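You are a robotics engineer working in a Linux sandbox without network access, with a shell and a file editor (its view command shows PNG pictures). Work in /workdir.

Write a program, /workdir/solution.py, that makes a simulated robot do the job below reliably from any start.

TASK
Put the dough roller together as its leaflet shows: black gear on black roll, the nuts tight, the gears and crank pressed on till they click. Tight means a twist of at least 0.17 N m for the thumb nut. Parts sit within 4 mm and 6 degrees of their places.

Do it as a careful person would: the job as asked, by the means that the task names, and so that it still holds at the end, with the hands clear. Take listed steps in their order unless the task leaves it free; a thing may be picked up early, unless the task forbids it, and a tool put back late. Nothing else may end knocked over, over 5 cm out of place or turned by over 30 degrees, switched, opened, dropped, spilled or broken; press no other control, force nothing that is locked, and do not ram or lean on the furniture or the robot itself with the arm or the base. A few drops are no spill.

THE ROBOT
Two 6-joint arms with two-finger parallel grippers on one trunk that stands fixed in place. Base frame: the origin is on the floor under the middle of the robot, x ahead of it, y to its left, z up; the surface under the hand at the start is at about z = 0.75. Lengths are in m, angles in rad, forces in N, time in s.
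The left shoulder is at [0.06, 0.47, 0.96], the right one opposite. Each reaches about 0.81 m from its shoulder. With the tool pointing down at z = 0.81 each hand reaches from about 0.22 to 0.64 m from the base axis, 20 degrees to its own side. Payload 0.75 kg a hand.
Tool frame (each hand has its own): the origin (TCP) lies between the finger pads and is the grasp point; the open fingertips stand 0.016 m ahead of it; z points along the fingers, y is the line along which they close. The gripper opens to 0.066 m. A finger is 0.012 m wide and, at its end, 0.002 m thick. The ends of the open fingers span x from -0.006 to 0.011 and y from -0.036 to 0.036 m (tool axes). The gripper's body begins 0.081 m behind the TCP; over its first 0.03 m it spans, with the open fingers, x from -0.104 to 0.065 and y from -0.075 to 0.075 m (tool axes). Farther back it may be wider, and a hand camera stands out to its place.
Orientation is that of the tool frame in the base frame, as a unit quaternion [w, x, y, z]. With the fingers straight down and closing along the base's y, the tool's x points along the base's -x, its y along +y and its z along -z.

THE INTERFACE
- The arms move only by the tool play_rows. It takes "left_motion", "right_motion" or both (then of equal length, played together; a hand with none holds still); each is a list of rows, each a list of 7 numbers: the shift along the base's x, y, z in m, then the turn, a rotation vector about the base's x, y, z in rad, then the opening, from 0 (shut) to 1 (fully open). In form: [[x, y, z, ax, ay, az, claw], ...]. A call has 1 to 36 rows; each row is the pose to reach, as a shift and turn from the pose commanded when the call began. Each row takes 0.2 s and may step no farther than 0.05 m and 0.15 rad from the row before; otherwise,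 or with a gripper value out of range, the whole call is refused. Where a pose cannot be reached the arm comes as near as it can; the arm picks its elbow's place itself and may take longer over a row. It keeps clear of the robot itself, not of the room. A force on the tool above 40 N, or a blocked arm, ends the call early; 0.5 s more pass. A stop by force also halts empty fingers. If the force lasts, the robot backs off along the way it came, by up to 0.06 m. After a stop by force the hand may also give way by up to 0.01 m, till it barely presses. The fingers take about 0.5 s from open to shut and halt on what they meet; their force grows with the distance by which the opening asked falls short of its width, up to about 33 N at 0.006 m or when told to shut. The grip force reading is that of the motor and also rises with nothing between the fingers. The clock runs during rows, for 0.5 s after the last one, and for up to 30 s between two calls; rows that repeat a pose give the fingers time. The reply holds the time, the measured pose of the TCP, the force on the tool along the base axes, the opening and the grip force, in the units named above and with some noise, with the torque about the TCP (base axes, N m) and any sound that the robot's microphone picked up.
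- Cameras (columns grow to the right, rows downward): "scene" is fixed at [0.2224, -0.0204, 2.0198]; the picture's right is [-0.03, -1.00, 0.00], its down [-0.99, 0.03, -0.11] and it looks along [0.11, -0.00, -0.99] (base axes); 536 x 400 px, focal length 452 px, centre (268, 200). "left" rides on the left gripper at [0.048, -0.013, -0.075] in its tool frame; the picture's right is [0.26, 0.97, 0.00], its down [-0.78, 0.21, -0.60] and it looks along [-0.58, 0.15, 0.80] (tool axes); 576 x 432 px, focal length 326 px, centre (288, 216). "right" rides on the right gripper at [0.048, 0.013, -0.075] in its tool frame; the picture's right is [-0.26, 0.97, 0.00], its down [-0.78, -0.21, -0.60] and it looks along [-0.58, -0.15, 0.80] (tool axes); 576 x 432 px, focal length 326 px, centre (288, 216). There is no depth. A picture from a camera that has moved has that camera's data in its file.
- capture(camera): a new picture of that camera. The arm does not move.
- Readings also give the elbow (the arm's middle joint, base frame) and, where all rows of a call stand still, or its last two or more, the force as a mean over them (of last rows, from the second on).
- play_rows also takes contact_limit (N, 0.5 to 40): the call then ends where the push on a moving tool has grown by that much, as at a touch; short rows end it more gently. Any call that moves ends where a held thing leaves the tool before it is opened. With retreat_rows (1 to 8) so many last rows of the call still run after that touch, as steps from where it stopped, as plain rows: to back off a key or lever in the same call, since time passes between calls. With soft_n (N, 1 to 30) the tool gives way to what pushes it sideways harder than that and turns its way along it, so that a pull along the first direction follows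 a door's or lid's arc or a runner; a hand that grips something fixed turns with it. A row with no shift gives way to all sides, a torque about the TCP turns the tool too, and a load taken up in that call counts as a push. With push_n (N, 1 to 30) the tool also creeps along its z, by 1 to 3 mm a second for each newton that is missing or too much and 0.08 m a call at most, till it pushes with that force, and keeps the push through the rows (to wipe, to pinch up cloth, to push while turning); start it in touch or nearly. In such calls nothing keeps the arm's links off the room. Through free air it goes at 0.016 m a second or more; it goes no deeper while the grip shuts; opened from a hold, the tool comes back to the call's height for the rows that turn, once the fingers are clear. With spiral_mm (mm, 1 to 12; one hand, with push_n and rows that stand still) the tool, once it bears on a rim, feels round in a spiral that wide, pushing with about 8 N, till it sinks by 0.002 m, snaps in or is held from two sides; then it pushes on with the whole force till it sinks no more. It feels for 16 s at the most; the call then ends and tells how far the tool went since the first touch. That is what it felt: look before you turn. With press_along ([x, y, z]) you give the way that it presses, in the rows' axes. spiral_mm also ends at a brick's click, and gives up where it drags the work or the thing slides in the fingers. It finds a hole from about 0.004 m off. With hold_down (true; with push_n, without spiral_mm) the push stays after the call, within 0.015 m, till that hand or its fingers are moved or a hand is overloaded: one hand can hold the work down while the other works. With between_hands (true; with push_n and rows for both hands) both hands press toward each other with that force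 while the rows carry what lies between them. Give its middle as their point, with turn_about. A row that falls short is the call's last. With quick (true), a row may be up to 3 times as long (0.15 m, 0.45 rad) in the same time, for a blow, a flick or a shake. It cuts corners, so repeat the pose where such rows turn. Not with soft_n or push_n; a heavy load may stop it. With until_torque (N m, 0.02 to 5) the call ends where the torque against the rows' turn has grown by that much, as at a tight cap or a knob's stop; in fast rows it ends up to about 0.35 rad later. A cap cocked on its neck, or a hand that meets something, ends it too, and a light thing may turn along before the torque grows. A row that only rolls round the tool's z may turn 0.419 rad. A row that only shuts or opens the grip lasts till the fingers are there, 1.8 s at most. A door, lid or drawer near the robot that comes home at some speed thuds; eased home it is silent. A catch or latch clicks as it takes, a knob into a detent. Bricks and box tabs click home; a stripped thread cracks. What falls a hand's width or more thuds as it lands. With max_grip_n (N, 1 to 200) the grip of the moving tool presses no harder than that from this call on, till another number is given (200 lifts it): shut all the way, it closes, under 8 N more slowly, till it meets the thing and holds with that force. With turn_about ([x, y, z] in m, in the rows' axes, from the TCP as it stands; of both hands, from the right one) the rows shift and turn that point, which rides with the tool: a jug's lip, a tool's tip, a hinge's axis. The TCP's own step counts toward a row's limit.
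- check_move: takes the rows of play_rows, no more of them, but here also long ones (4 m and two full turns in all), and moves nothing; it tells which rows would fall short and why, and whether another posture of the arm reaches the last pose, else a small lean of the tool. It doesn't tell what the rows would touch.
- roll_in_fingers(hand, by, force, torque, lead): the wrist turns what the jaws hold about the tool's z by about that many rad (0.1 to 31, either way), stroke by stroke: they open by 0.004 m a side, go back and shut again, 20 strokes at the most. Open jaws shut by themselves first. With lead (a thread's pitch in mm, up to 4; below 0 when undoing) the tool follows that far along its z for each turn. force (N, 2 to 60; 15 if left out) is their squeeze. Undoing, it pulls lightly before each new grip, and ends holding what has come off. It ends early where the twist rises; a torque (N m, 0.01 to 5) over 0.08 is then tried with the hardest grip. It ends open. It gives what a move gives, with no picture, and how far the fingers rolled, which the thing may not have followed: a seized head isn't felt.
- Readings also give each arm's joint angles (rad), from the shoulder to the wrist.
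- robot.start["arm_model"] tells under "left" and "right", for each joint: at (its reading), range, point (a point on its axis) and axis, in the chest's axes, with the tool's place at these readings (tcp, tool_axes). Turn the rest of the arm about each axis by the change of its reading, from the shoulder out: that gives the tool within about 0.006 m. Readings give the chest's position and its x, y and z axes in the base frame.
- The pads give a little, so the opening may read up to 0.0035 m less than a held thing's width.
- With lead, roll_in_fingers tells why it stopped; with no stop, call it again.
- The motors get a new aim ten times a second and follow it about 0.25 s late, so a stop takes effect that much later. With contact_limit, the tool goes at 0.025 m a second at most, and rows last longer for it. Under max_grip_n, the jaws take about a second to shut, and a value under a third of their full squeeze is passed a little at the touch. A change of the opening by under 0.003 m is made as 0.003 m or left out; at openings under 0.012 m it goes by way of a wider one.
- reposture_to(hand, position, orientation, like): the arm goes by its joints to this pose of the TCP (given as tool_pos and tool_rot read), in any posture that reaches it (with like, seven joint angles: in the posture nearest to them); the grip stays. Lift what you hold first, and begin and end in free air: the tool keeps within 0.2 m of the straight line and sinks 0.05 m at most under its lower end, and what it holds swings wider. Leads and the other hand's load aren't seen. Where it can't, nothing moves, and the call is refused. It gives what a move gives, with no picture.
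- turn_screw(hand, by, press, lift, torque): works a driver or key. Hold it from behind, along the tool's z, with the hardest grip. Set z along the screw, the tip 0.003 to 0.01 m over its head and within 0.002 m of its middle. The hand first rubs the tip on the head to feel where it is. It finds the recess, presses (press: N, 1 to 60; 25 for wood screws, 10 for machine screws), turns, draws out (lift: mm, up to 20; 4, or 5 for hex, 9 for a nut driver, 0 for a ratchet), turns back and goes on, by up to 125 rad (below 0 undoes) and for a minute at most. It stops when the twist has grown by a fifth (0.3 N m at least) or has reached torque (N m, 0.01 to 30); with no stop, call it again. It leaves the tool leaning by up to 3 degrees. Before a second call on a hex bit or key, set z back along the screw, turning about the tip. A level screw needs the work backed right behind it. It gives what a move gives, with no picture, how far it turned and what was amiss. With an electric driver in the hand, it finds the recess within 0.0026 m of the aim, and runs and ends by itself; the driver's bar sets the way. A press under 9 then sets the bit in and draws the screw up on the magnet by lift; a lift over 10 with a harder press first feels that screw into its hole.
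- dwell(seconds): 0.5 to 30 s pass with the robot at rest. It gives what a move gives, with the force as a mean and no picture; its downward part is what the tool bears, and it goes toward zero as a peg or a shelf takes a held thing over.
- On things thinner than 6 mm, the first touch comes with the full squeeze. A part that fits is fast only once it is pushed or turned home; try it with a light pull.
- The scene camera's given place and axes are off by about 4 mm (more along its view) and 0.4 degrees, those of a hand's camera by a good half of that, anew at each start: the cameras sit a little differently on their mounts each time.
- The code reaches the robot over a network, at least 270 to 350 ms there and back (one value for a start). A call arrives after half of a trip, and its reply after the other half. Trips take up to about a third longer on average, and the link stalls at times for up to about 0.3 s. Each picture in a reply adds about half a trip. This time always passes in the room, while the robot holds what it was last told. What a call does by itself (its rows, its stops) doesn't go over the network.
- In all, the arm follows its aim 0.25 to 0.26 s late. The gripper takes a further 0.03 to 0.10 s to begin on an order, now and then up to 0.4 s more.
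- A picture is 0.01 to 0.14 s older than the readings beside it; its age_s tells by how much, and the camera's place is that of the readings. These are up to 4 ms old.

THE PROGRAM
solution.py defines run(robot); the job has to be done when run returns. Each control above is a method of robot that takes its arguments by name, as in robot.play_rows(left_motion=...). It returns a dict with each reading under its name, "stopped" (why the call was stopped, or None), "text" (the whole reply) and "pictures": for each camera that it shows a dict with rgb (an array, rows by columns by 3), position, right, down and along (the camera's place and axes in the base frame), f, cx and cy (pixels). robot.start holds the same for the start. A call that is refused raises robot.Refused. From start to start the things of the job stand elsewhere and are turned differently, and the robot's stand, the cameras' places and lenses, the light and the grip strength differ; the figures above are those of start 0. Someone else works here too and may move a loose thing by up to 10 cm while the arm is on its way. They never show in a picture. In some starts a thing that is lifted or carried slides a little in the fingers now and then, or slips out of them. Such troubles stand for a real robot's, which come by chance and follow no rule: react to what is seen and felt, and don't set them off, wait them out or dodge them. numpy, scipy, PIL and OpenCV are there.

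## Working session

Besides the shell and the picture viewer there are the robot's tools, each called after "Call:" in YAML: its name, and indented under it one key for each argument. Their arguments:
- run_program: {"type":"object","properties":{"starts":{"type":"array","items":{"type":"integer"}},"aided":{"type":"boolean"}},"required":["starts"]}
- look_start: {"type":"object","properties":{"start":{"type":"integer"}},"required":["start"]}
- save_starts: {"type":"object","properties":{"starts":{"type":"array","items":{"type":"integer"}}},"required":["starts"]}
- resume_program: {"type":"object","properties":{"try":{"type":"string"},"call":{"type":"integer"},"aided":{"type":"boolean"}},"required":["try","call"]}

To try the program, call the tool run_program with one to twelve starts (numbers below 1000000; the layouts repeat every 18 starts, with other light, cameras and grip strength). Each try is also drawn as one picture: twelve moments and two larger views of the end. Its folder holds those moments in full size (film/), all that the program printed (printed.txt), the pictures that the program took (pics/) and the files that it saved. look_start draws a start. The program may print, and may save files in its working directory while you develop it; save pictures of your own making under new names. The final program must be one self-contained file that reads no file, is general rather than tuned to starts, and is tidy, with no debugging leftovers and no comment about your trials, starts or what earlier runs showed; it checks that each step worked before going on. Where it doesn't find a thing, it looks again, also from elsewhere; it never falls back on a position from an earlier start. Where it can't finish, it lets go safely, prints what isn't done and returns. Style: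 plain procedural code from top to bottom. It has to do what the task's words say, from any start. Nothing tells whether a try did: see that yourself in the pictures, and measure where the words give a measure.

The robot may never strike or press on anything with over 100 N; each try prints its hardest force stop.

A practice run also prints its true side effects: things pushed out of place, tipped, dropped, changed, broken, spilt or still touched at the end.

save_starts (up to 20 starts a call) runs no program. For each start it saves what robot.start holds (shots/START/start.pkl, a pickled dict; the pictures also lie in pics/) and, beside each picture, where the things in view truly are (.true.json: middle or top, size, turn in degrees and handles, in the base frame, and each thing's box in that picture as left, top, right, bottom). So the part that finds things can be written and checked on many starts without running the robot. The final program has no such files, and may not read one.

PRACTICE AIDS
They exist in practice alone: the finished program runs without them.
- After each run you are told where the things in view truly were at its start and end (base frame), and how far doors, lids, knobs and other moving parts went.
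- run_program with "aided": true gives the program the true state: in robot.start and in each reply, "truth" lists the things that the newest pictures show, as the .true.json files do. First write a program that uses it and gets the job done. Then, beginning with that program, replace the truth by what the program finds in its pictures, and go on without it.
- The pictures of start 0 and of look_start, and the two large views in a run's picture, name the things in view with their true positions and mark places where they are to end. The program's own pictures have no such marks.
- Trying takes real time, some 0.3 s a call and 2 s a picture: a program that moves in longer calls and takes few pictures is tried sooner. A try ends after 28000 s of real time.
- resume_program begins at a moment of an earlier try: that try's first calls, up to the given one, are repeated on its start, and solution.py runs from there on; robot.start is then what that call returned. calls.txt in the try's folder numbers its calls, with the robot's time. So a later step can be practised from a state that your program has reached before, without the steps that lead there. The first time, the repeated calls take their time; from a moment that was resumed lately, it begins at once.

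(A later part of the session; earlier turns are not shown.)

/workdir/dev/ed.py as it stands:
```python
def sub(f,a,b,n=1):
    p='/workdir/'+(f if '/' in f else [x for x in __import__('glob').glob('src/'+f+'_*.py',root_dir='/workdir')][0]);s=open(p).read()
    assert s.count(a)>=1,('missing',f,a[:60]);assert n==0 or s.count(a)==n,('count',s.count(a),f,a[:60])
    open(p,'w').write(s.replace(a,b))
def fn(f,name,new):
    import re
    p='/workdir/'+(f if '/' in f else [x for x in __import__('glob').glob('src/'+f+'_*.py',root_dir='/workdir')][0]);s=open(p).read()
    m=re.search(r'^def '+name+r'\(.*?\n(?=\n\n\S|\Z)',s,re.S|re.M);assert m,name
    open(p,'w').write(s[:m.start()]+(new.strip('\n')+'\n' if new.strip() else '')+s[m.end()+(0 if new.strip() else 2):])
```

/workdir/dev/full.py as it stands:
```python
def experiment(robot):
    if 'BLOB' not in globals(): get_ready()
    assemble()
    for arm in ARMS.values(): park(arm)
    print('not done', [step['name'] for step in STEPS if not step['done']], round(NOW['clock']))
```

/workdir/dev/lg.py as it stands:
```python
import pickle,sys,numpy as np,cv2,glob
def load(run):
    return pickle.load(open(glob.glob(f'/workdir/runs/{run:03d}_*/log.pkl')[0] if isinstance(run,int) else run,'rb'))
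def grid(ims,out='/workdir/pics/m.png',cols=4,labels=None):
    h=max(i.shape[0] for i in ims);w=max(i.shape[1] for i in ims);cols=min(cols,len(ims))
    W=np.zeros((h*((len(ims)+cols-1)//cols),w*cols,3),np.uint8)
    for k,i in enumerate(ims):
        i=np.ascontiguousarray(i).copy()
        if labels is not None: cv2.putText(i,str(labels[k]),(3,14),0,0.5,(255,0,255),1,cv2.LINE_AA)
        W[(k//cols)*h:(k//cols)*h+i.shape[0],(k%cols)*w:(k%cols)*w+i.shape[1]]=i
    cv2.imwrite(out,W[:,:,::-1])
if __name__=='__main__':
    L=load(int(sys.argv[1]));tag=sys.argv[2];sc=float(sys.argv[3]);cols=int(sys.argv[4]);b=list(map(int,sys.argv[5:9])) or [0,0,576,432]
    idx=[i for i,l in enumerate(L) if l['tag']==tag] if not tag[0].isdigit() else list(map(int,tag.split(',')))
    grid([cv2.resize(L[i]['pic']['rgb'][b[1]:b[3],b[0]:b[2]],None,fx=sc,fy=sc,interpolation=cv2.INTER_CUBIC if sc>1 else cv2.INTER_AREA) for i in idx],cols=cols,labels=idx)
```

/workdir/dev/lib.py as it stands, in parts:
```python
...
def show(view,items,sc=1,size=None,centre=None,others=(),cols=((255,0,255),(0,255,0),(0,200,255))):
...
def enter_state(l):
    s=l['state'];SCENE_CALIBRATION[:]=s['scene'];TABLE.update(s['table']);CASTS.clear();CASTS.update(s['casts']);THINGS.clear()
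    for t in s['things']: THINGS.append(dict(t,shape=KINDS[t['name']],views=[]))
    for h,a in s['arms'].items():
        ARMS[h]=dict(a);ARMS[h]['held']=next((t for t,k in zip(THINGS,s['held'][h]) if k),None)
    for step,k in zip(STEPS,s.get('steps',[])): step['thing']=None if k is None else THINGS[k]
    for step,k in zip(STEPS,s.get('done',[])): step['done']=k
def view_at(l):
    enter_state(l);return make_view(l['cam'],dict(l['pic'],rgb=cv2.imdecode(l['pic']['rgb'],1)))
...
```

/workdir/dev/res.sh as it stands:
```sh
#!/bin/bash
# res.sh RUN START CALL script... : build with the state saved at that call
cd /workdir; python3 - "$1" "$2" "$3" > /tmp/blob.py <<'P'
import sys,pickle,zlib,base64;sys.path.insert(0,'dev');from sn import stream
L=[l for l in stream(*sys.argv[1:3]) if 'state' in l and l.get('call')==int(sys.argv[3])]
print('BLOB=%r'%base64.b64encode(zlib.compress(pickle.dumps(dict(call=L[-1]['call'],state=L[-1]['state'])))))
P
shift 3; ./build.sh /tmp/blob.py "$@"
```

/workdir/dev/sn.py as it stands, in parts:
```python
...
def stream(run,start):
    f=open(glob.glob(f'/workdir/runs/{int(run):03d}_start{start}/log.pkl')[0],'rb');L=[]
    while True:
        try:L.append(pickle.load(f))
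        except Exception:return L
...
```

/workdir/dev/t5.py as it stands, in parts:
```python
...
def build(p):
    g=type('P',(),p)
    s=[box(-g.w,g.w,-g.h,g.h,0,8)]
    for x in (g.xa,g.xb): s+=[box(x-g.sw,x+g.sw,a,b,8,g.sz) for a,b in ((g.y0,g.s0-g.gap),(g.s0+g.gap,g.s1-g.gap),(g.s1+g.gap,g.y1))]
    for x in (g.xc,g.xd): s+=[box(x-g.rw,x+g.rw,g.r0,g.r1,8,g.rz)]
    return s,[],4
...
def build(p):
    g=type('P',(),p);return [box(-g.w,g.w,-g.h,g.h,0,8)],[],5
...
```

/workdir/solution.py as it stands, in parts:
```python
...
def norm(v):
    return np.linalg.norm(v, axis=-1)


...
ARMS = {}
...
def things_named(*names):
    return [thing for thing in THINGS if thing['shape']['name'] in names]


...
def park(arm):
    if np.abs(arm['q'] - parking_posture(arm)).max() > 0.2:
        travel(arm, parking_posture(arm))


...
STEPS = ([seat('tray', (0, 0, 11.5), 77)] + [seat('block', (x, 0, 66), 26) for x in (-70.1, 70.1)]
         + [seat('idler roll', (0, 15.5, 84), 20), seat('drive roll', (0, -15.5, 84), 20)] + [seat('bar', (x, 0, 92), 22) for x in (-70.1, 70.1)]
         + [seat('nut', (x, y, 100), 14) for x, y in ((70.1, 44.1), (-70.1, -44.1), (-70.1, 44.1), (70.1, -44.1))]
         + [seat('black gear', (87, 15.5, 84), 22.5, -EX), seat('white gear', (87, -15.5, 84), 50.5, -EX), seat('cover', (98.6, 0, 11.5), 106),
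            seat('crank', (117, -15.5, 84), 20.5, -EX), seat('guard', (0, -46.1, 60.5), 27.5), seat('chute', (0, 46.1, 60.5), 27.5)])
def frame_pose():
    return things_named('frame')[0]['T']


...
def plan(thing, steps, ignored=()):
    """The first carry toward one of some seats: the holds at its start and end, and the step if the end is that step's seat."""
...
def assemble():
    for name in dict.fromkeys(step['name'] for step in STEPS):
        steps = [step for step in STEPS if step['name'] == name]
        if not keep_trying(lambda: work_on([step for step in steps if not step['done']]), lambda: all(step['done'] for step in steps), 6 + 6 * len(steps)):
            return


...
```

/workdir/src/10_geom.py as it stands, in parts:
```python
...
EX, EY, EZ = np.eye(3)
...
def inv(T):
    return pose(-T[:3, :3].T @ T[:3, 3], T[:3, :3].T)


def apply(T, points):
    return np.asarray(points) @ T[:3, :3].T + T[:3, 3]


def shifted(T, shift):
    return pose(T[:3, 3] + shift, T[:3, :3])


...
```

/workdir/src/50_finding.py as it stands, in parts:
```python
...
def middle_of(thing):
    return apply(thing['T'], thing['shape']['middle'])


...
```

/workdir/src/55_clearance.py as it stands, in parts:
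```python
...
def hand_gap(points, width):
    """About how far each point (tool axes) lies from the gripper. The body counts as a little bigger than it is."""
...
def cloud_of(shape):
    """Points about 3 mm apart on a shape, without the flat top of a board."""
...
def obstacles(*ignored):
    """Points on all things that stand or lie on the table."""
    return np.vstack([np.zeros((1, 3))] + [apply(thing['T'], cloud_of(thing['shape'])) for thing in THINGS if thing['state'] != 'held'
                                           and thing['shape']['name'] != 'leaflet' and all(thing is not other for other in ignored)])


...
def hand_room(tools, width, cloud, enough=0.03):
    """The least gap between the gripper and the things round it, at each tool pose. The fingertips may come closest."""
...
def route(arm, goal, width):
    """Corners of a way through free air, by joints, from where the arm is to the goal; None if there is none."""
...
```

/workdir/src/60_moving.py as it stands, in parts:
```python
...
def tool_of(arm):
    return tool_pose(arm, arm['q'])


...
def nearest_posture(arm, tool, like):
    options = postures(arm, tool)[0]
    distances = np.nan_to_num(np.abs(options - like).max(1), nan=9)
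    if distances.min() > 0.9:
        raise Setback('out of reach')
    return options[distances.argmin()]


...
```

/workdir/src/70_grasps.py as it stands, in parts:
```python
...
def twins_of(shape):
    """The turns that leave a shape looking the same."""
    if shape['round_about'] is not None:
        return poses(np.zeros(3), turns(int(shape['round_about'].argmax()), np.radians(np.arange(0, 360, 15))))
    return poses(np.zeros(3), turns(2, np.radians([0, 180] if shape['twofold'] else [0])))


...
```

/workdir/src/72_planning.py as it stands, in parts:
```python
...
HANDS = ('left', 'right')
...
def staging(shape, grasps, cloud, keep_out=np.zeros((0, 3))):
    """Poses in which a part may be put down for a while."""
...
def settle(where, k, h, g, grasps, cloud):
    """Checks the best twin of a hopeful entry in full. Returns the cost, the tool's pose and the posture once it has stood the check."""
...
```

```bash
cd /workdir && mkdir -p bak && cp -r src bak/src_c6a && cat > dev/x6.py <<'E'
def experiment(robot):
    for step in STEPS[:7]:
        step['done'] = True; step['thing'] = min(things_named(step['name']), key=lambda t: norm(t['T'][:3, 3] - (frame_pose() @ step['T'])[:3, 3]))
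    assemble()
    for arm in ARMS.values(): park(arm)
    print('not done', [step['name'] for step in STEPS if not step['done']], round(NOW['clock']))
E
dev/res.sh 14 9 480 dev/x6.py; python3 -m pyflakes solution.py 2>&1 | head
```

```text
2540 solution.py
python3.13: No module named pyflakes
```

Call:
resume_program:
  try: "014_start9"
  call: 480
  aided: true

```text
start 9: the program ran to its end; ended at 3017 s after 805 calls; force stops 0; side effects: ro gear is still touched; picture: runs/018_start9/film.png
truly, at the start (base frame, m): roller frame middle [0.504, -0.018, 0.807], turned -95.0 degrees; flour catcher middle [0.681, -0.084, 0.759], turned 106.0 degrees; finger guard middle [0.671, 0.073, 0.752], turned 37.0 degrees; feed chute middle [0.691, 0.279, 0.769], turned -121.0 degrees; bearing block middle [0.366, -0.484, 0.771], turned -37.0 degrees; clamp bar middle [0.371, -0.324, 0.768], turned -4.0 degrees; bearing block middle [0.36, -0.144, 0.763], turned 147.0 degrees; clamp bar middle [0.425, -0.4, 0.768], turned -90.0 degrees; drive roll middle [0.387, 0.31, 0.779], turned 172.0 degrees; idler roll middle [0.45, 0.316, 0.779], turned 172.0 degrees; gear cover middle [0.571, -0.525, 0.814], turned -163.0 degrees; thumb nut middle [0.475, -0.294, 0.766], turned -80.0 degrees; thumb nut middle [0.757, -0.427, 0.758], turned 11.0 degrees; thumb nut middle [0.419, -0.334, 0.766], turned 20.0 degrees; thumb nut middle [0.674, -0.378, 0.761], turned -29.0 degrees; white roll gear middle [0.495, -0.46, 0.775], turned 180.0 degrees
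truly, at the end (base frame, m): roller frame middle [0.401, -0.001, 0.807], turned -90.0 degrees; flour catcher middle [0.402, 0.007, 0.774], turned 90.0 degrees; finger guard middle [0.671, 0.073, 0.752], turned 37.0 degrees; feed chute middle [0.691, 0.279, 0.769], turned -121.0 degrees; bearing block middle [0.402, -0.07, 0.829], turned 90.0 degrees; clamp bar middle [0.4, 0.069, 0.852], turned -90.0 degrees; bearing block middle [0.4, 0.07, 0.829], turned -90.0 degrees; clamp bar middle [0.402, -0.07, 0.852], turned 90.0 degrees; drive roll middle [0.386, -0.024, 0.834], turned 1.0 degrees; idler roll middle [0.416, -0.01, 0.834], turned 1.0 degrees; gear cover middle [0.656, -0.51, 0.774], turned 14.0 degrees; thumb nut middle [0.445, -0.07, 0.858], turned -147.0 degrees; thumb nut middle [0.445, 0.07, 0.858], turned 146.0 degrees; thumb nut middle [0.357, -0.071, 0.858], turned 34.0 degrees; thumb nut middle [0.357, 0.069, 0.858], turned 40.0 degrees; white roll gear middle [0.236, -0.443, 1.081], turned -60.0 degrees
not done ['white gear', 'cover', 'crank', 'guard', 'chute'] 3017
```

```bash
cd /workdir && cat > dev/tr.sh <<'E'
#!/bin/bash
# tr.sh RUN START [pattern] [width]: compact trace
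f=$(printf "/workdir/runs/%03d_start%s/trace.txt" $1 $2)
grep -E "${3:-PLAN|SETBACK|STEP|  seat|Traceback|Error|jammed}" $f | sed -E 's/ cpu[0-9]+ p[0-9]+//; s/ +/ /g; s/\[ /[/g; s/array//g; s/-0\. /0 /g' | cut -c1-${4:-170}
E
chmod +x dev/tr.sh; dev/tr.sh 18 9 | head -70
```

```text
[490 1160s] PLAN nut 0.0 right [0. 0. 11.] [0. 0 -1.] [0. 0 -1.] [70.1 -44.1]
[566 1315s] seat 0.34 0.48 [131 146] [0.19 -0.01 -0.58 -0.31 0.18 0 ] truth (([0.1, 0.4, -0.5]), 0, None)
[566 1315s] STEP nut done
[570 1329s] PLAN nut 0.0 right [0. 0. 11.] [0 0 -1.] [0. 0 -1.] [70.1 44.1]
[646 1486s] seat 0.31 0.5 [140 142] [0.49 0.32 -1.14 2.58 -1.35 0. ] truth (([-1.3, 0.2, -0.5]), 0, None)
[646 1486s] STEP nut done
[650 1504s] PLAN nut 6.2 right [0. 0. 11.] [0.49 0.09 -0.87] [0.43 0.25 -0.87] None
[677 1586s] PLAN nut 0.0 left [0. 0. 11.] [0. 0 -1.] [0. 0 -1.] [-70.1 44.1]
[815 1865s] seat 0.37 0.53 [158 136] [0.2 0.14 -0.69 1.05 -1.77 0 ] truth (([-0.1, -0.4, -0.5]), 0, None)
[815 1865s] STEP nut done
[823 1893s] PLAN nut 11.7 right [0. 0. 11.] [0.27 -0.08 -0.96] [0.5 0.22 -0.84] None
[851 1983s] PLAN nut 6.7 left [0. 0. 11.] [0.01 -0.1 -1. ] [0. 0 -1.] None
[876 2044s] PLAN nut 3.7 left [0. 0. 11.] [-0.31 -0.63 -0.71] [-0.5 -0.5 -0.71] None
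[897 2090s] PLAN nut 0.2 left [0. 0. 11.] [0. 0 -1.] [0. 0 -1.] [-70.1 -44.1]
[978 2253s] seat 0.47 0.55 [155 146] [-0.03 -0.16 -0.75 -0.63 -0.11 0 ] truth (([0.3, -0.2, -0.5]), 0, None)
[978 2253s] STEP nut done
[985 2280s] PLAN black gear 1.2 right [20. 0. 0.] [0.31 0.26 -0.92] [0.25 0.26 -0.93] [87. 15.5]
[1019 2347s] seat 0.37 0.45 [179 155] [-2.97 0.22 1.56 0 0.04 0.24] truth None
[1019 2347s] STEP black gear done
[1025 2362s] PLAN white gear 0.8 right [20. 0. 0.] [0.3 0.5 -0.81] [0. 0.5 -0.87] [87. -15.5]
[1027 2368s] SETBACK the white gear is not where it was
[1049 2437s] PLAN white gear 0.8 right [20. 0. 0.] [0.29 0.5 -0.81] [0. 0.5 -0.87] [87. -15.5]
[1051 2444s] SETBACK the white gear is not where it was
[1139 2699s] PLAN white gear 0.9 right [20. 0. 0.] [0.44 0.51 -0.74] [0. 0.5 -0.87] [87. -15.5]
[1147 2718s] SETBACK the white gear is not where it was
[1170 2779s] PLAN white gear 0.8 right [20. 0. 0.] [0.28 0.5 -0.82] [0. 0.5 -0.87] [87. -15.5]
[1172 2787s] SETBACK the white gear is not where it was
[1194 2857s] PLAN white gear 1.0 right [20. 0. 0.] [0.36 0.5 -0.79] [0. 0.5 -0.87] [87. -15.5]
[1273 2999s] SETBACK the white gear does not go in
[1276 3005s] RECOVERY SETBACK posture refused: it found no way there; nothing moved
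[1277 3005s] RECOVERY SETBACK posture refused: it found no way there; nothing moved
[1278 3005s] RECOVERY SETBACK posture refused: it found no way there; nothing moved
[1279 3005s] RECOVERY SETBACK posture refused: it found no way there; nothing moved
[1280 3005s] RECOVERY SETBACK posture refused: it found no way there; nothing moved
[1281 3005s] RECOVERY SETBACK posture refused: it found no way there; nothing moved
[1282 3005s] RECOVERY SETBACK posture refused: it found no way there; nothing moved
[1283 3005s] RECOVERY SETBACK posture refused: it found no way there; nothing moved
```

View /workdir/runs/018_start9/film.png

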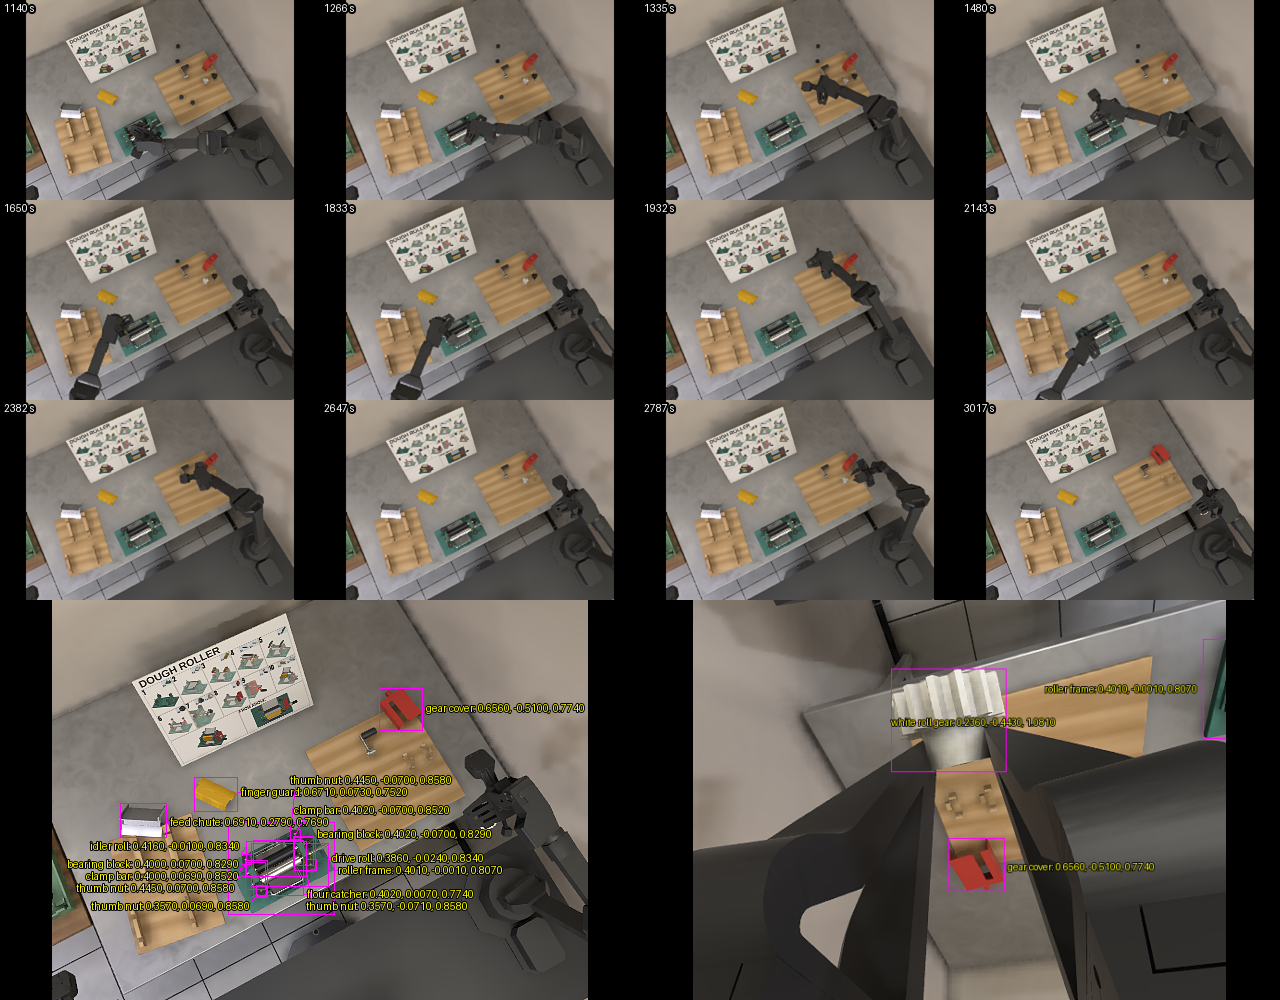

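```bash
cd /workdir && dev/tr.sh 18 9 '.' 175 | awk -F'[][ ]' '($2>=505 && $2<=566) || ($2>=1000 && $2<=1020)' | grep -v line_up; dev/tr.sh 18 9 'stroke|twist' 60 | awk -F'[][ ]' '($2>=690 && $2<=815)' | awk '{printf "%s %s %s; ",$3,$4,$5}'
```

```text
[505 1187s] held 0.6 0.61 [139] 1 [-0.05 -0.01 0.1 0 0.02 0 ] [-0.02 0.01 0.04 -0.42 -0.03 0.04] 23.8
[505 1187s] frame 0.55 0.55 [283] [0.53 -0.26 -0.11 -0.17 -0.13 -0.01]
[511 1199s] entry [0. 0. 0.] 2.0 [0.5 0.28 2. ]
[512 1201s] slide 3 1.0
[514 1204s] stroke 1.0 False [70.39 -43.46 126.07] F [0.2, -0.8, 0.1] T [-0.06, 0.09, 0.03] w 0.0244 g 16.9
[519 1216s] stroke 5.9 False [70.22 -42.57 124.67] F [0.6, -1.0, -0.5] T [-0.07, 0.07, 0.03] w 0.0241 g 13.3
[523 1226s] stroke 10.7 False [69.67 -43.24 124.38] F [0.7, 0.9, -0.2] T [-0.01, 0.05, 0.05] w 0.0235 g 15.8
[527 1236s] stroke 15.5 False [69.05 -43.52 124.61] F [2.2, -0.3, -0.1] T [-0.11, 0.14, 0.01] w 0.0226 g 16.2
[531 1246s] stroke 20.2 False [69.96 -43. 124.54] F [0.9, 0.1, -0.6] T [0.05, 0.07, -0.01] w 0.0226 g 12.6
[538 1261s] stroke 25.0 False [69.32 -43.2 123.59] F [2.0, 1.4, -0.2] T [-0.08, 0.16, 0.0] w 0.0226 g 12.5
[544 1274s] stroke 29.8 False [70.06 -42.72 121.99] F [1.3, -0.1, 0.4] T [-0.04, 0.05, 0.0] w 0.0226 g 15.6
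[549 1286s] stroke 34.6 False [69.92 -42.81 121.91] F [1.8, -0.4, 0.0] T [0.09, 0.0, 0.03] w 0.0226 g 15.3
[555 1299s] play_rows stopped in row 11 (right hand): the torque grew by the amount asked; the commanded pose is now the measured one stopped in row 11 (right hand): the torqu
[555 1299s] stroke 38.0 True [70.2 -45.04 122.21] F [-0.7, -0.7, 0.4] T [-0.05, -0.01, -0.22] w 0.0229 g 12.9
[558 1302s] twist 0.2 0.747
[559 1304s] twist 0.27 0.771
[560 1305s] twist 0.34 0.798
[566 1315s] frame 0.61 0.61 [500 232] [0.07 0.11 -0.89 -0.07 -0.07 -0.15]
[566 1315s] seat 0.34 0.48 [131 146] [0.19 -0.01 -0.58 -0.31 0.18 0 ] truth (([0.1, 0.4, -0.5]), 0, None)
[566 1315s] STEP nut done
[1003 2315s] held 0.42 0.43 [126] 1 [1.11 0.13 1.07 -0.01 0.01 -0.02] [0.89 0.42 3.26 -0.25 3.03 -0.92] 18.3
[1003 2315s] frame 0.55 0.56 [332] [0.66 0.49 0.4 0.13 -0.15 -0.16]
[1004 2318s] entry [0. 0. 0.] 2.1 [-0.64 -2.1 0.93]
[1005 2320s] press 0 left 11.5 F [-2.0, -0.8, -0.9] T [0.04, -0.05, 0.01] w 0.0183 g 33.0 [-0.04 -0.06 1.36 0.12 0.15 0.39]
[1006 2322s] press 0 left 7.0 F [-3.0, -1.9, -0.9] T [0.06, -0.08, 0.03] w 0.0183 g 33.5 [0.22 -0.09 1.74 0.29 0.1 0.17]
[1007 2324s] press 0 left 4.5 F [-1.0, -0.4, 0.3] T [-0.11, 0.06, 0.01] w 0.0183 g 33.2 [0.49 0 1.23 -0.06 0.07 0.17]
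[1008 2326s] press 0 left 2.1 F [-0.1, -1.2, -1.2] T [0.09, -0.01, 0.0] w 0.0183 g 32.9 [0.66 -0.07 1.39 0.21 -0.12 0.05]
[1009 2328s] press 0 left 0.7 F [-1.8, -2.5, -0.5] T [0.09, -0.05, -0.06] w 0.0183 g 33.6 [0.46 0.01 1.08 -0.05 0.13 -0.03]
[1010 2330s] press 0 left 0.7 F [-1.7, -3.2, -0.9] T [0.04, -0.08, -0.01] w 0.0183 g 32.6 [0.82 0.05 1.27 -0.14 0.07 -0.3 ]
[1011 2332s] press 4 left 0.1 F [-2.7, -8.1, 2.9] T [-0.28, 0.02, -0.08] w 0.0183 g 33.2 [1.16 -0.02 1.29 -0.04 -0.03 0.23]
[1012 2334s] press 8 left -0.1 F [0.1, -10.1, 1.8] T [-0.33, 0.07, -0.04] w 0.0183 g 33.2 [1.13 0.04 1.28 -0.11 0.02 -0.23]
[1013 2336s] play_rows None heard: snap
[1013 2336s] press 12 left -1.3 F [-2.4, -17.3, 3.3] T [-0.12, -0.1, -0.08] w 0.0183 g 32.5 [0.71 -0.03 0.99 0.07 0.02 0.09]
[1019 2347s] frame 0.67 0.67 [316 500] [0.51 0.58 0. 0.01 -0.24 -0.01]
[1019 2347s] seat 0.37 0.45 [179 155] [-2.97 0.22 1.56 0 0.04 0.24] truth None
[1019 2347s] STEP black gear done
stroke 0.0 False; stroke 4.8 False; stroke 9.6 False; stroke 14.4 False; stroke 19.2 False; stroke 24.0 False; stroke 28.7 False; stroke 33.5 False; stroke 37.9 True; twist 0.16 -1.773; twist 0.33 -1.824; 
```

```bash
cd /workdir && dev/tr.sh 18 9 '.' 215 | awk -F'[][ ]' '($2>=1020 && $2<=1050) || ($2>=1190 && $2<=1228) || ($2>=1270 && $2<=1276)' | grep -v line_up; python3 dev/sn.py 18 9 1020-1028,1190-1222 300
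```

```text
[1023 2357s] inspect white gear 0.4 at [495. -461. 779.] up [0.05 -0.05 1. ] err [-4. -2. 4.] tilt 87
[1025 2362s] inspect white gear 0.47 at [494. -461. 779.] up [0.06 0.1 0.99] err [-5. -2. 4.] tilt 87
[1025 2362s] PLAN white gear 0.8 right [20. 0. 0.] [0.3 0.5 -0.81] [0. 0.5 -0.87] [87. -15.5]
[1027 2368s] sight 0.28 193 [0.04 -0.99 -0.19]
[1027 2368s] SETBACK the white gear is not where it was
[1031 2382s] inspect white gear 0.44 at [495. -461. 779.] up [0.05 0.16 0.99] err [-4. -2. 4.] tilt 87
[1033 2387s] inspect white gear 0.38 at [495. -461. 778.] up [0.05 0.15 0.99] err [-4. -2. 3.] tilt 87
[1042 2413s] search white gear 0.6 at [494. -461. 782.] up [0.02 -0.24 0.97] err [-5. -2. 7.] tilt 87
[1046 2425s] inspect white gear 0.44 at [494. -462. 780.] up [0.07 0.11 0.99] err [-5. -3. 5.] tilt 87
[1049 2437s] inspect white gear 0.45 at [495. -461. 779.] up [0.06 0.09 0.99] err [-4. -2. 4.] tilt 87
[1049 2437s] PLAN white gear 0.8 right [20. 0. 0.] [0.29 0.5 -0.81] [0. 0.5 -0.87] [87. -15.5]
[1192 2850s] inspect white gear 0.46 at [495. -462. 778.] up [0.05 -0.25 0.97] err [-4. -3. 3.] tilt 87
[1194 2857s] inspect white gear 0.44 at [495. -461. 778.] up [0.06 -0.1 0.99] err [-4. -2. 3.] tilt 87
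[1194 2857s] PLAN white gear 1.0 right [20. 0. 0.] [0.36 0.5 -0.79] [0. 0.5 -0.87] [87. -15.5]
[1196 2863s] sight 0.44 202 [-0.57 -0.06 -1.38]
[1198 2866s] sight 0.45 231 [-0.45 -0.02 -1.6 ]
[1201 2873s] at grasp [-0.77 -0.13 0.24] 
[1202 2874s] grip 18.6 of 18.0
[1204 2877s] held 0.45 0.49 [197] 5 [0.39 -0.25 -0.24 -0.07 0.25 0.12] [1.21 0.47 -1.71 -0.73 0.8 1.26] 18.6
[1206 2881s] held 0.29 0.38 [144] 5 [0.08 0.12 -0.66 -0.02 -0.08 0.04] [0.06 0.09 -1.24 0.19 -1.37 -0.27] 18.6
[1206 2881s] frame 0.67 0.67 [192] [0.17 0.95 -0.05 0.25 0.01 -0.25]
[1212 2891s] held 0.38 0.39 [194] 1 [0.09 -0.05 -0.15 0.04 0.02 -0.07] [0.11 -0.07 -0.23 0.17 0.25 -0.31] 18.6
[1212 2891s] frame 0.65 0.65 [187] [-0.05 0.81 -0.12 0.16 -0.06 -0.19]
[1216 2900s] entry [0. 0. 0.] 3.9 [0.64 -3.9 -0.99]
[1218 2902s] held 0.39 0.4 [195] 1 [0.15 -0.05 -0.24 0.04 -0.04 -0.07] [0.09 -0.12 -0.21 0.34 0.19 -0.58] 18.6
[1218 2902s] frame 0.65 0.65 [185] [0.1 0.81 -0.09 0.17 -0.05 -0.17]
[1222 2910s] entry [0. 0. 0.] 3.8 [-0.87 -3.82 -1.67]
[1224 2912s] held 0.39 0.41 [194] 1 [0.1 -0.09 -0.19 0.07 0.07 -0.12] [0.05 -0.16 -0.18 0.34 0.57 -0.6 ] 18.6
[1224 2912s] frame 0.65 0.65 [187] [-0.04 0.45 -0.29 0.14 -0.06 -0.17]
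[1228 2921s] entry [0. 1. 0.] 3.5 [-0.22 -3.47 -1.58]
[1272 2997s] entry [0. -1.3 1.3] 3.6 [-1.31 -3.61 -1.08]
[1273 2999s] SETBACK the white gear does not go in
[1276 3005s] REFUSED reposture_to it found no way there; nothing moved
[1276 3005s] RECOVERY SETBACK posture refused: it found no way there; nothing moved
20
```

View /workdir/pics/m.png

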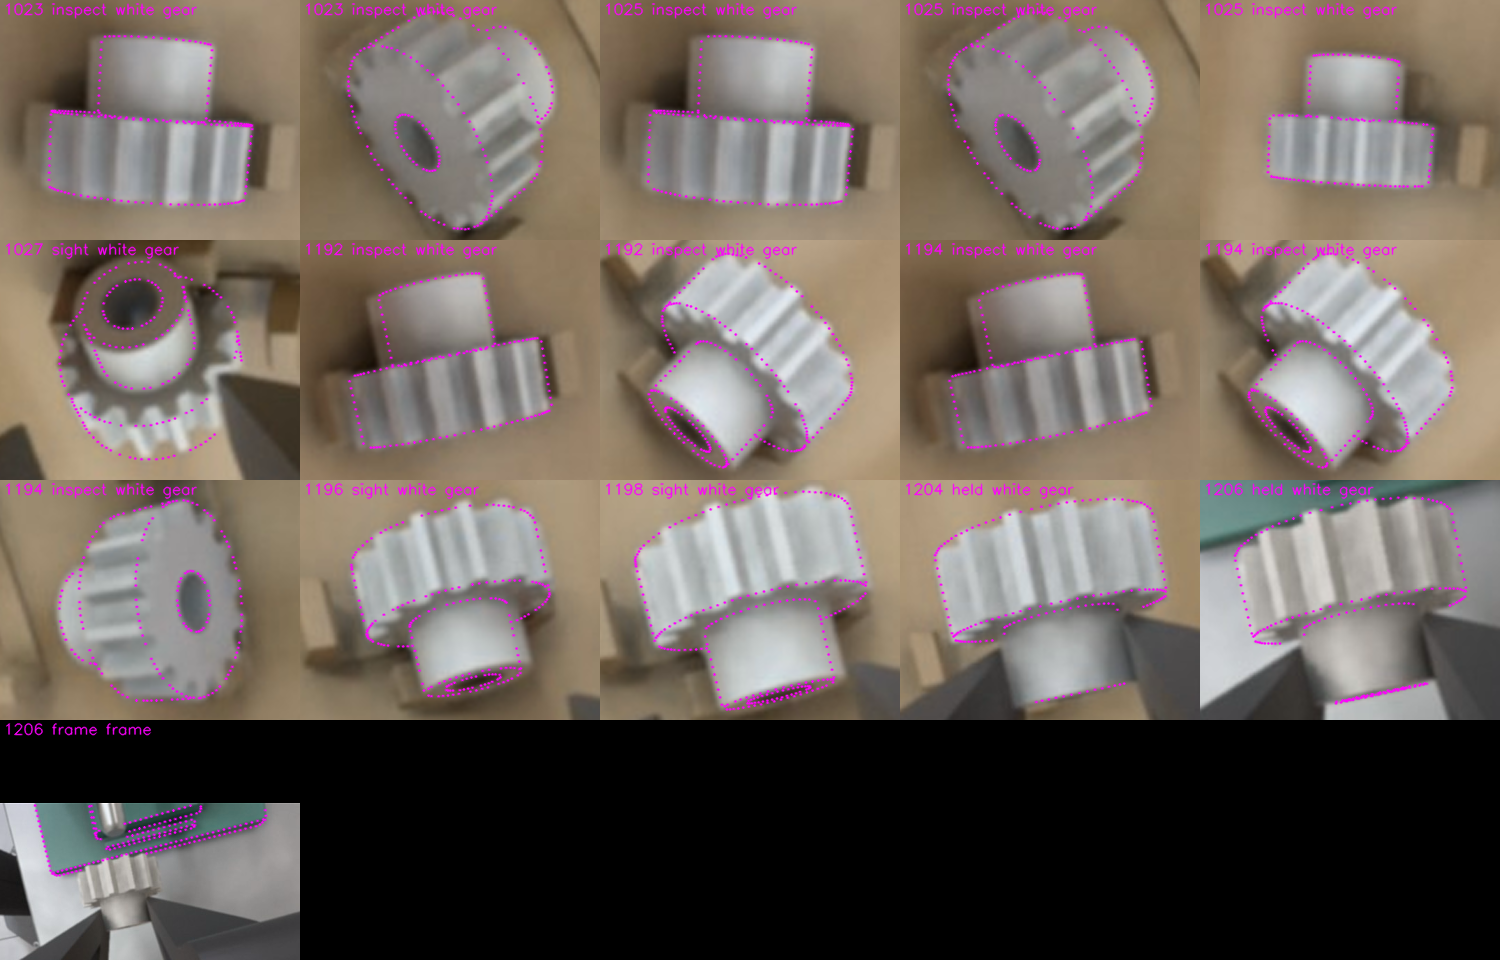

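```bash
cd /workdir && cat > dev/w2.py <<'E'
# w2.py RUN START a b names.. : truth at captures
import sys;sys.path.insert(0,'/workdir/dev');from sn import *
np.set_printoptions(precision=1,suppress=True)
last=None
for l in stream(*sys.argv[1:3]):
    if 'pic' in l and int(sys.argv[3])<=l['call']<=int(sys.argv[4]):
        o=[(t['name'][:8],(np.array(t['centre'])*1000).round(1).tolist(),t.get('tilt'),t.get('turn')) for t in l['truth'] or [] if any(n in t['name'] for n in sys.argv[5:])]
        if o!=last and o: print(l['call'],l['where'][-3:-1],*o)
        last=o or last
E
python3 dev/w2.py 18 9 1204 1290 white drive cover | cut -c1-220; python3 dev/w2.py 18 9 1000 1204 cover | cut -c1-200;  python3 dev/sn.py 18 9 1212-1224,frame 500
```

```text
1204 ['work_on', 'pick'] ('drive ro', [386.0, -27.0, 834.0], 90, None) ('gear cov', [656.0, -510.0, 774.0], 90, None) ('white ro', [496.0, -459.0, 818.0], 88, None)
1206 ['hover', 'seat_seen'] ('drive ro', [386.0, -27.0, 834.0], 90, None) ('gear cov', [656.0, -510.0, 774.0], 90, None) ('white ro', [384.0, -162.0, 829.0], 87, None)
1212 ['hover', 'seat_seen'] ('drive ro', [386.0, -27.0, 834.0], 90, None) ('gear cov', [656.0, -510.0, 774.0], 90, None) ('white ro', [384.0, -151.0, 830.0], 88, None)
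1218 ['hover', 'seat_seen'] ('drive ro', [386.0, -24.0, 834.0], 90, None) ('gear cov', [656.0, -510.0, 774.0], 90, None) ('white ro', [385.0, -151.0, 827.0], 88, None)
1224 ['hover', 'seat_seen'] ('drive ro', [386.0, -24.0, 834.0], 90, None) ('gear cov', [656.0, -510.0, 774.0], 90, None) ('white ro', [382.0, -151.0, 828.0], 89, None)
1230 ['hover', 'seat_seen'] ('drive ro', [386.0, -24.0, 834.0], 90, None) ('gear cov', [656.0, -510.0, 774.0], 90, None) ('white ro', [385.0, -152.0, 827.0], 88, None)
1235 ['hover', 'seat_seen'] ('drive ro', [386.0, -24.0, 834.0], 90, None) ('gear cov', [656.0, -510.0, 774.0], 90, None) ('white ro', [384.0, -152.0, 828.0], 88, None)
1241 ['hover', 'seat_seen'] ('drive ro', [386.0, -24.0, 834.0], 90, None) ('gear cov', [656.0, -510.0, 774.0], 90, None) ('white ro', [383.0, -151.0, 830.0], 89, None)
1246 ['hover', 'seat_seen'] ('drive ro', [386.0, -24.0, 834.0], 90, None) ('gear cov', [656.0, -510.0, 774.0], 90, None) ('white ro', [385.0, -152.0, 828.0], 89, None)
1251 ['hover', 'seat_seen'] ('drive ro', [386.0, -24.0, 834.0], 90, None) ('gear cov', [656.0, -510.0, 774.0], 90, None) ('white ro', [388.0, -149.0, 831.0], 90, None)
1257 ['hover', 'seat_seen'] ('drive ro', [386.0, -24.0, 834.0], 90, None) ('gear cov', [656.0, -510.0, 774.0], 90, None) ('white ro', [380.0, -151.0, 829.0], 89, None)
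1262 ['hover', 'seat_seen'] ('drive ro', [386.0, -24.0, 834.0], 90, None) ('gear cov', [656.0, -510.0, 774.0], 90, None) ('white ro', [385.0, -152.0, 829.0], 90, None)
1267 ['hover', 'seat_seen'] ('drive ro', [386.0, -24.0, 834.0], 90, None) ('gear cov', [656.0, -510.0, 774.0], 90, None) ('white ro', [382.0, -152.0, 828.0], 89, None)
1003 ['hover', 'seat_seen'] ('gear cov', [571.0, -525.0, 814.0], 0, None)
1204 ['work_on', 'pick'] ('gear cov', [656.0, -510.0, 774.0], 90, None)
3
```

View /workdir/pics/m.png

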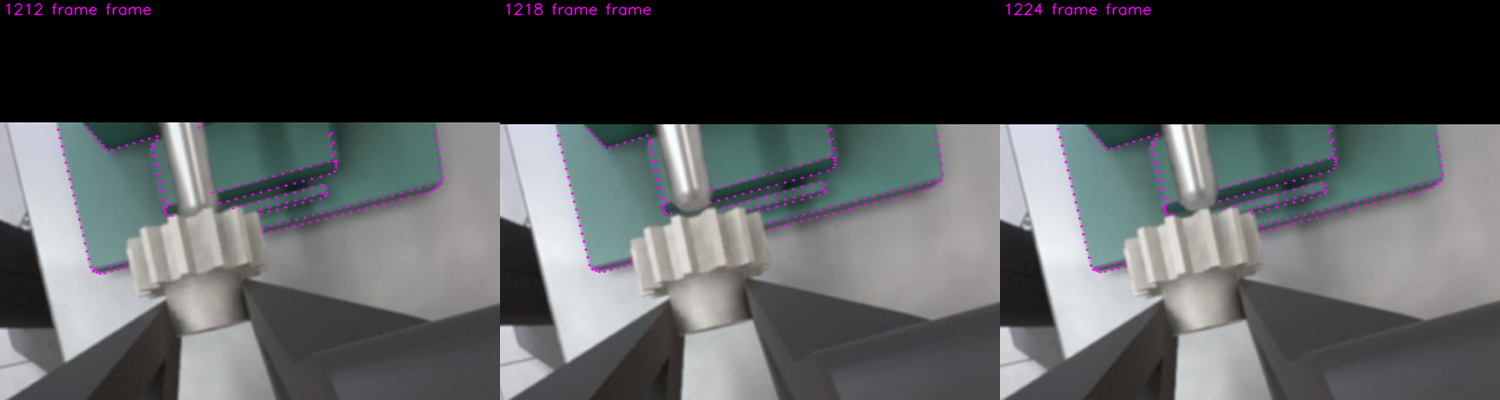

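```bash
cd /workdir && cat > dev/w3.py <<'E'
# w3.py RUN START a b [W]: raw pictures
import sys;sys.path.insert(0,'/workdir/dev');from sn import *
W=int(sys.argv[5]) if len(sys.argv)>5 else 300
P=[l for l in stream(*sys.argv[1:3]) if 'pic' in l and int(sys.argv[3])<=l['call']<=int(sys.argv[4])][:20]
grid([cv2.resize(cv2.imdecode(l['pic']['rgb'],1),(W,W*3//4),interpolation=cv2.INTER_AREA) for l in P],cols=1540//W,labels=[f"{l['call']} {l['cam']} {l['where'][-3]}" for l in P])
E
python3 dev/w3.py 18 9 1170 1198; python3 - <<'E'
exec(open('dev/lib.py').read())
L=[l for l in stream(18,9) if 'pic' in l and 1170<=l['call']<=1198]
for l in L:
    enter_state(l);a=ARMS['right'];c=things_named('cover')[0]
    print(l['call'],tool_of(a)[:3,3]*1000,a['q'],hand_room(tool_of(a)[None],a['width'],apply(c['T'],cloud_of(c['shape'])),0.1)*1000)
print(middle_of(c)*1000)
E
```

```text
1170 [ 464.3  -475.14  835.47] [-0.21  0.28  2.18  0.98  0.52 -0.37] [47.03]
1172 [ 476.88 -496.69  826.19] [-0.31  0.44  1.95  0.82  0.83 -2.58] [31.08]
1174 [ 490.33 -460.61  824.73] [ 0.07  0.41  1.86 -0.12  0.72 -2.81] [36.03]
1176 [ 478.12 -469.51  833.76] [-0.03  0.31  2.02  0.18  0.53 -1.32] [23.2]
1178 [ 472.25 -452.18  829.79] [ 0.17  0.3   2.08 -0.52  0.49  0.17] [32.83]
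1181 [ 470.54 -454.22 1009.13] [-0.   -0.22  2.23  0.41  0.3   2.55] [100.]
1184 [ 514.43 -504.7  1000.33] [ 0.09  0.44  1.21 -0.38  1.62 -1.43] [100.]
1186 [ 512.82 -415.72 1004.02] [0.02 0.73 0.76 0.28 2.1  0.5 ] [100.]
1188 [ 464.54 -490.33 1032.35] [-0.23  0.56  1.04  0.46  2.12  0.5 ] [43.91]
1190 [ 494.1  -484.76  824.88] [-0.25  0.58  1.67  0.57  1.1  -0.2 ] [18.56]
1192 [ 511.85 -441.7   822.28] [ 0.24  0.85  1.17 -0.39  1.58 -1.35] [26.14]
1194 [ 500.21 -426.75  826.55] [ 0.34  0.74  1.38 -0.55  1.44  0.62] [37.55]
1196 [ 476.42 -500.7   825.33] [-0.34  0.42  2.03  0.97  0.77  0.37] [20.08]
1198 [ 481.55 -489.63  805.45] [-0.3   0.47  2.02  1.02  0.72  0.34] [25.55]
[ 566.96 -527.62  814.57]
```

View /workdir/pics/m.png

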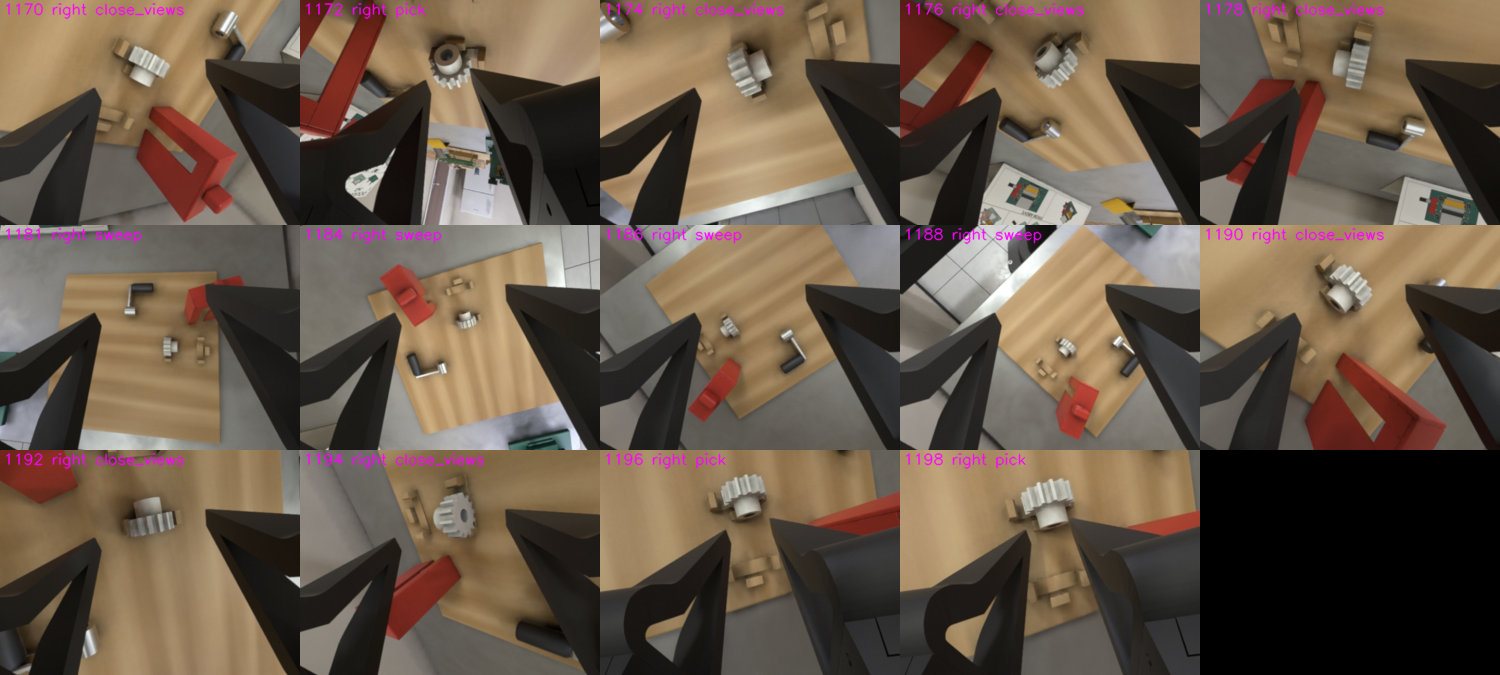

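```bash
cd /workdir && python3 - <<'E'
exec(open('dev/lib.py').read())
L=[l for l in stream(18,9) if 'pic' in l and 1190<=l['call']<=1204]
for l in L:
    v=view_at(l);a=ARMS['right'];c=things_named('cover')[0]
    P=apply(inv(tool_of(a)),apply(c['T'],cloud_of(c['shape'])));g=hand_gap(P,a['width']);k=g.argmin()
    print(l['call'],tool_of(a)[:3,3]*1000,tool_of(a)[:3,0],g[k]*1000,P[k]*1000,[(t['centre'],t['tilt']) for t in l['truth'] if 'cover' in t['name']])
tool=tool_of(a)
for dz in (0.045,0.03,0.015):
    P=apply(inv(shifted(tool,-dz*EZ)),apply(c['T'],cloud_of(c['shape'])));g=hand_gap(P,a['width']);k=g.argmin();print(g[k]*1000,P[k]*1000, P[P[:,2].argmin()]*1000)
E
sed -n '1195,1206p' runs/018_start9/calls.txt | cut -c1-200; sed -n '570,590p' runs/018_start9/calls.txt | cut -c1-100 | head -3
```

```text
1190 [ 493.56 -484.91  824.05] [-0.94  0.31  0.16] 18.62880748437117 [-62.98  13.93 -59.37] [([0.571, -0.525, 0.814], 0)]
1192 [ 512.79 -440.56  821.67] [ 0.19 -0.91  0.38] 26.82312320318864 [ 34.19 -63.81  43.42] [([0.571, -0.525, 0.814], 0)]
1194 [ 500.21 -426.1   827.08] [-0.98  0.12  0.13] 37.99642649203346 [-45.07 -69.93  10.51] [([0.571, -0.525, 0.814], 0)]
1196 [ 474.82 -500.34  824.62] [-0.21  0.87  0.45] 31.271793249859307 [-20.56  49.44  47.24] [([0.571, -0.525, 0.814], 0)]
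1198 [ 479.97 -489.15  804.79] [-0.2   0.87  0.45] 26.541244639039526 [-29.47  44.18  41.88] [([0.571, -0.525, 0.814], 0)]
1204 [ 487.82 -477.48  829.8 ] [-0.2   0.87  0.45] 28.843061607806813 [-31.84  42.99  21.21] [([0.656, -0.51, 0.774], 90)]
12.577232028376395 [-42.29  90.52 -65.42] [-62.46  96.18 -74.02]
17.586700015602077 [-32.03  92.57 -60.41] [-69.26  90.04 -62.14]
28.809384117324292 [-73.81  83.27 -49.3 ] [-76.05  83.9  -50.26]
1195 2863.3 s play_rows
1196 2863.8 s capture
1197 2866.2 s play_rows
1198 2866.5 s capture
1199 2868.5 s play_rows
1200 2870.2 s play_rows
1201 2872.6 s play_rows
1202 2874.1 s play_rows
1203 2877.2 s play_rows
1204 2877.7 s capture
1205 2881.4 s play_rows
1206 2881.9 s capture
570 1329.3 s capture
571 1334.8 s play_rows
572 1335.3 s capture
```

```bash
cd /workdir && python3 - <<'E'
exec(open('dev/lib.py').read())
ims=[]
for l in [l for l in stream(18,9) if 'pic' in l and l['call'] in (1178,1190,1194,1198,1204)]:
    v=view_at(l);c=things_named('cover')[0];ims.append(show(v,[(c['shape'],c['T'],1)],0.85))
grid(ims,cols=3)
E
```

```text
(no output)
```

View /workdir/pics/m.png

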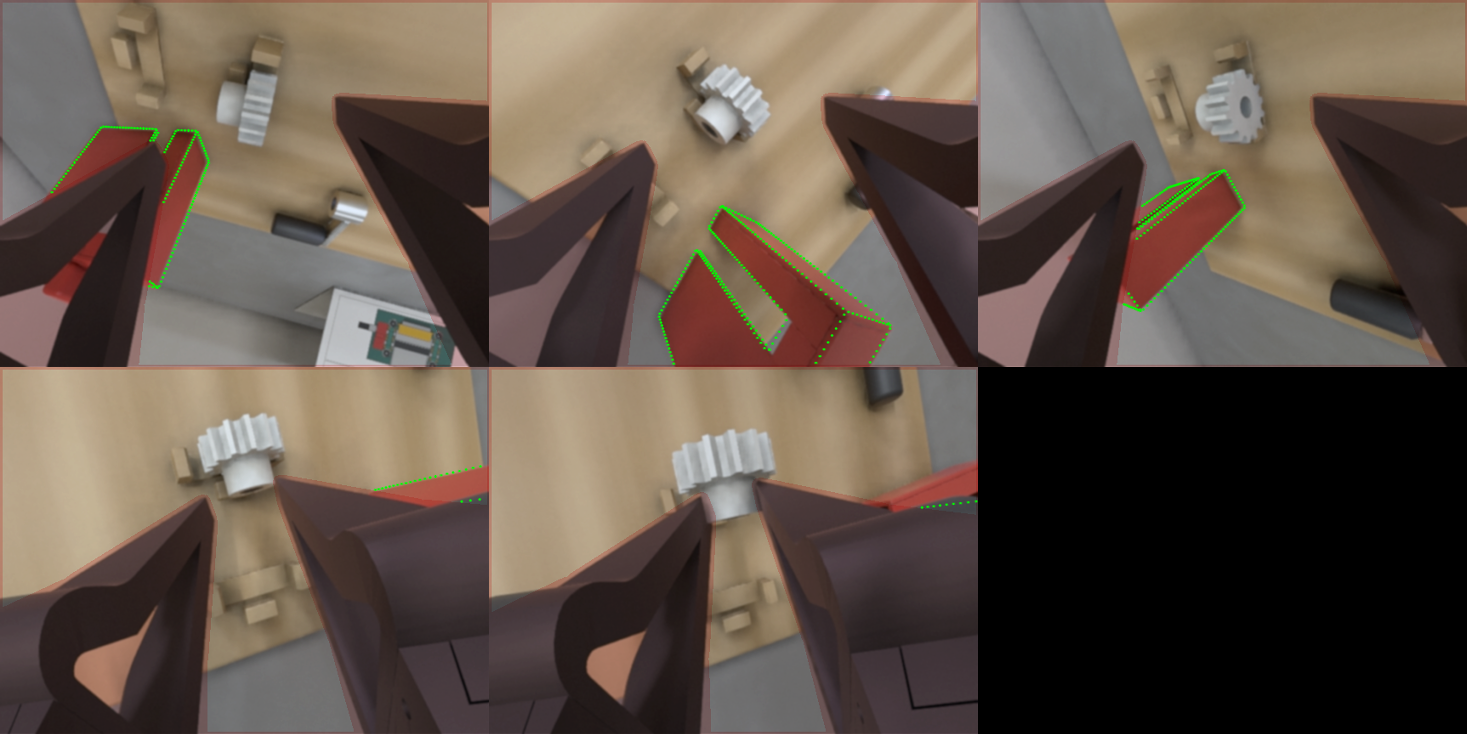

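```bash
cd /workdir && sed -n '1272,1290p' runs/018_start9/calls.txt | tr '\n' ';'; python3 - <<'E'
exec(open('dev/lib.py').read())
l=[l for l in stream(18,9) if 'pic' in l][-1];enter_state(l);arm=ARMS['right'];thing=arm['held']
grasps, cloud = [dict(thing['grasp'], tools=twins_of(thing['shape']) @ inv(thing['in hand']))], obstacles()
where, h, hold = staging(thing['shape'], grasps, cloud), HANDS.index(arm['hand']), None
while not hold and where['least'][:, h].min(initial=np.inf) < np.inf:
    hold = settle(where, where['least'][:, h, 0].argmin(), h, 0, grasps, cloud)
print(arm['q'],hold['q'],hold['tool'][:3,3],hold['tool'][:3,2])
goal=nearest_posture(arm,shifted(hold['tool'],0.035*EZ),hold['q']);c=route(arm,goal,0.02);print(np.array(c))
E
grep -c "REFUSED" runs/01[3-8]*/trace.txt
```

```text
1272 2997.1 s play_rows;1273 2999.0 s play_rows;1274 3001.4 s play_rows;1275 3004.6 s play_rows;1276 3012.8 s reposture_to;1277 3016.8 s play_rows;[0.58 0.38 1.96 0.72 0.66 1.59] [ 0.35  0.55  2.53 -0.78 -1.01  0.08] [ 0.36 -0.25  0.79] [ 0.44  0.74 -0.5 ]
[[ 0.47  0.24  2.3  -0.06 -0.08  0.89]
 [ 0.35  0.39  2.56 -0.84 -0.92  0.19]]
runs/013_start12/trace.txt:0
runs/013_start9/trace.txt:0
runs/014_start6/trace.txt:0
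runs/014_start7/trace.txt:0
runs/014_start9/trace.txt:0
runs/015_start9/trace.txt:0
runs/016_start9/trace.txt:0
runs/017_start9/trace.txt:0
runs/018_start9/trace.txt:8
```

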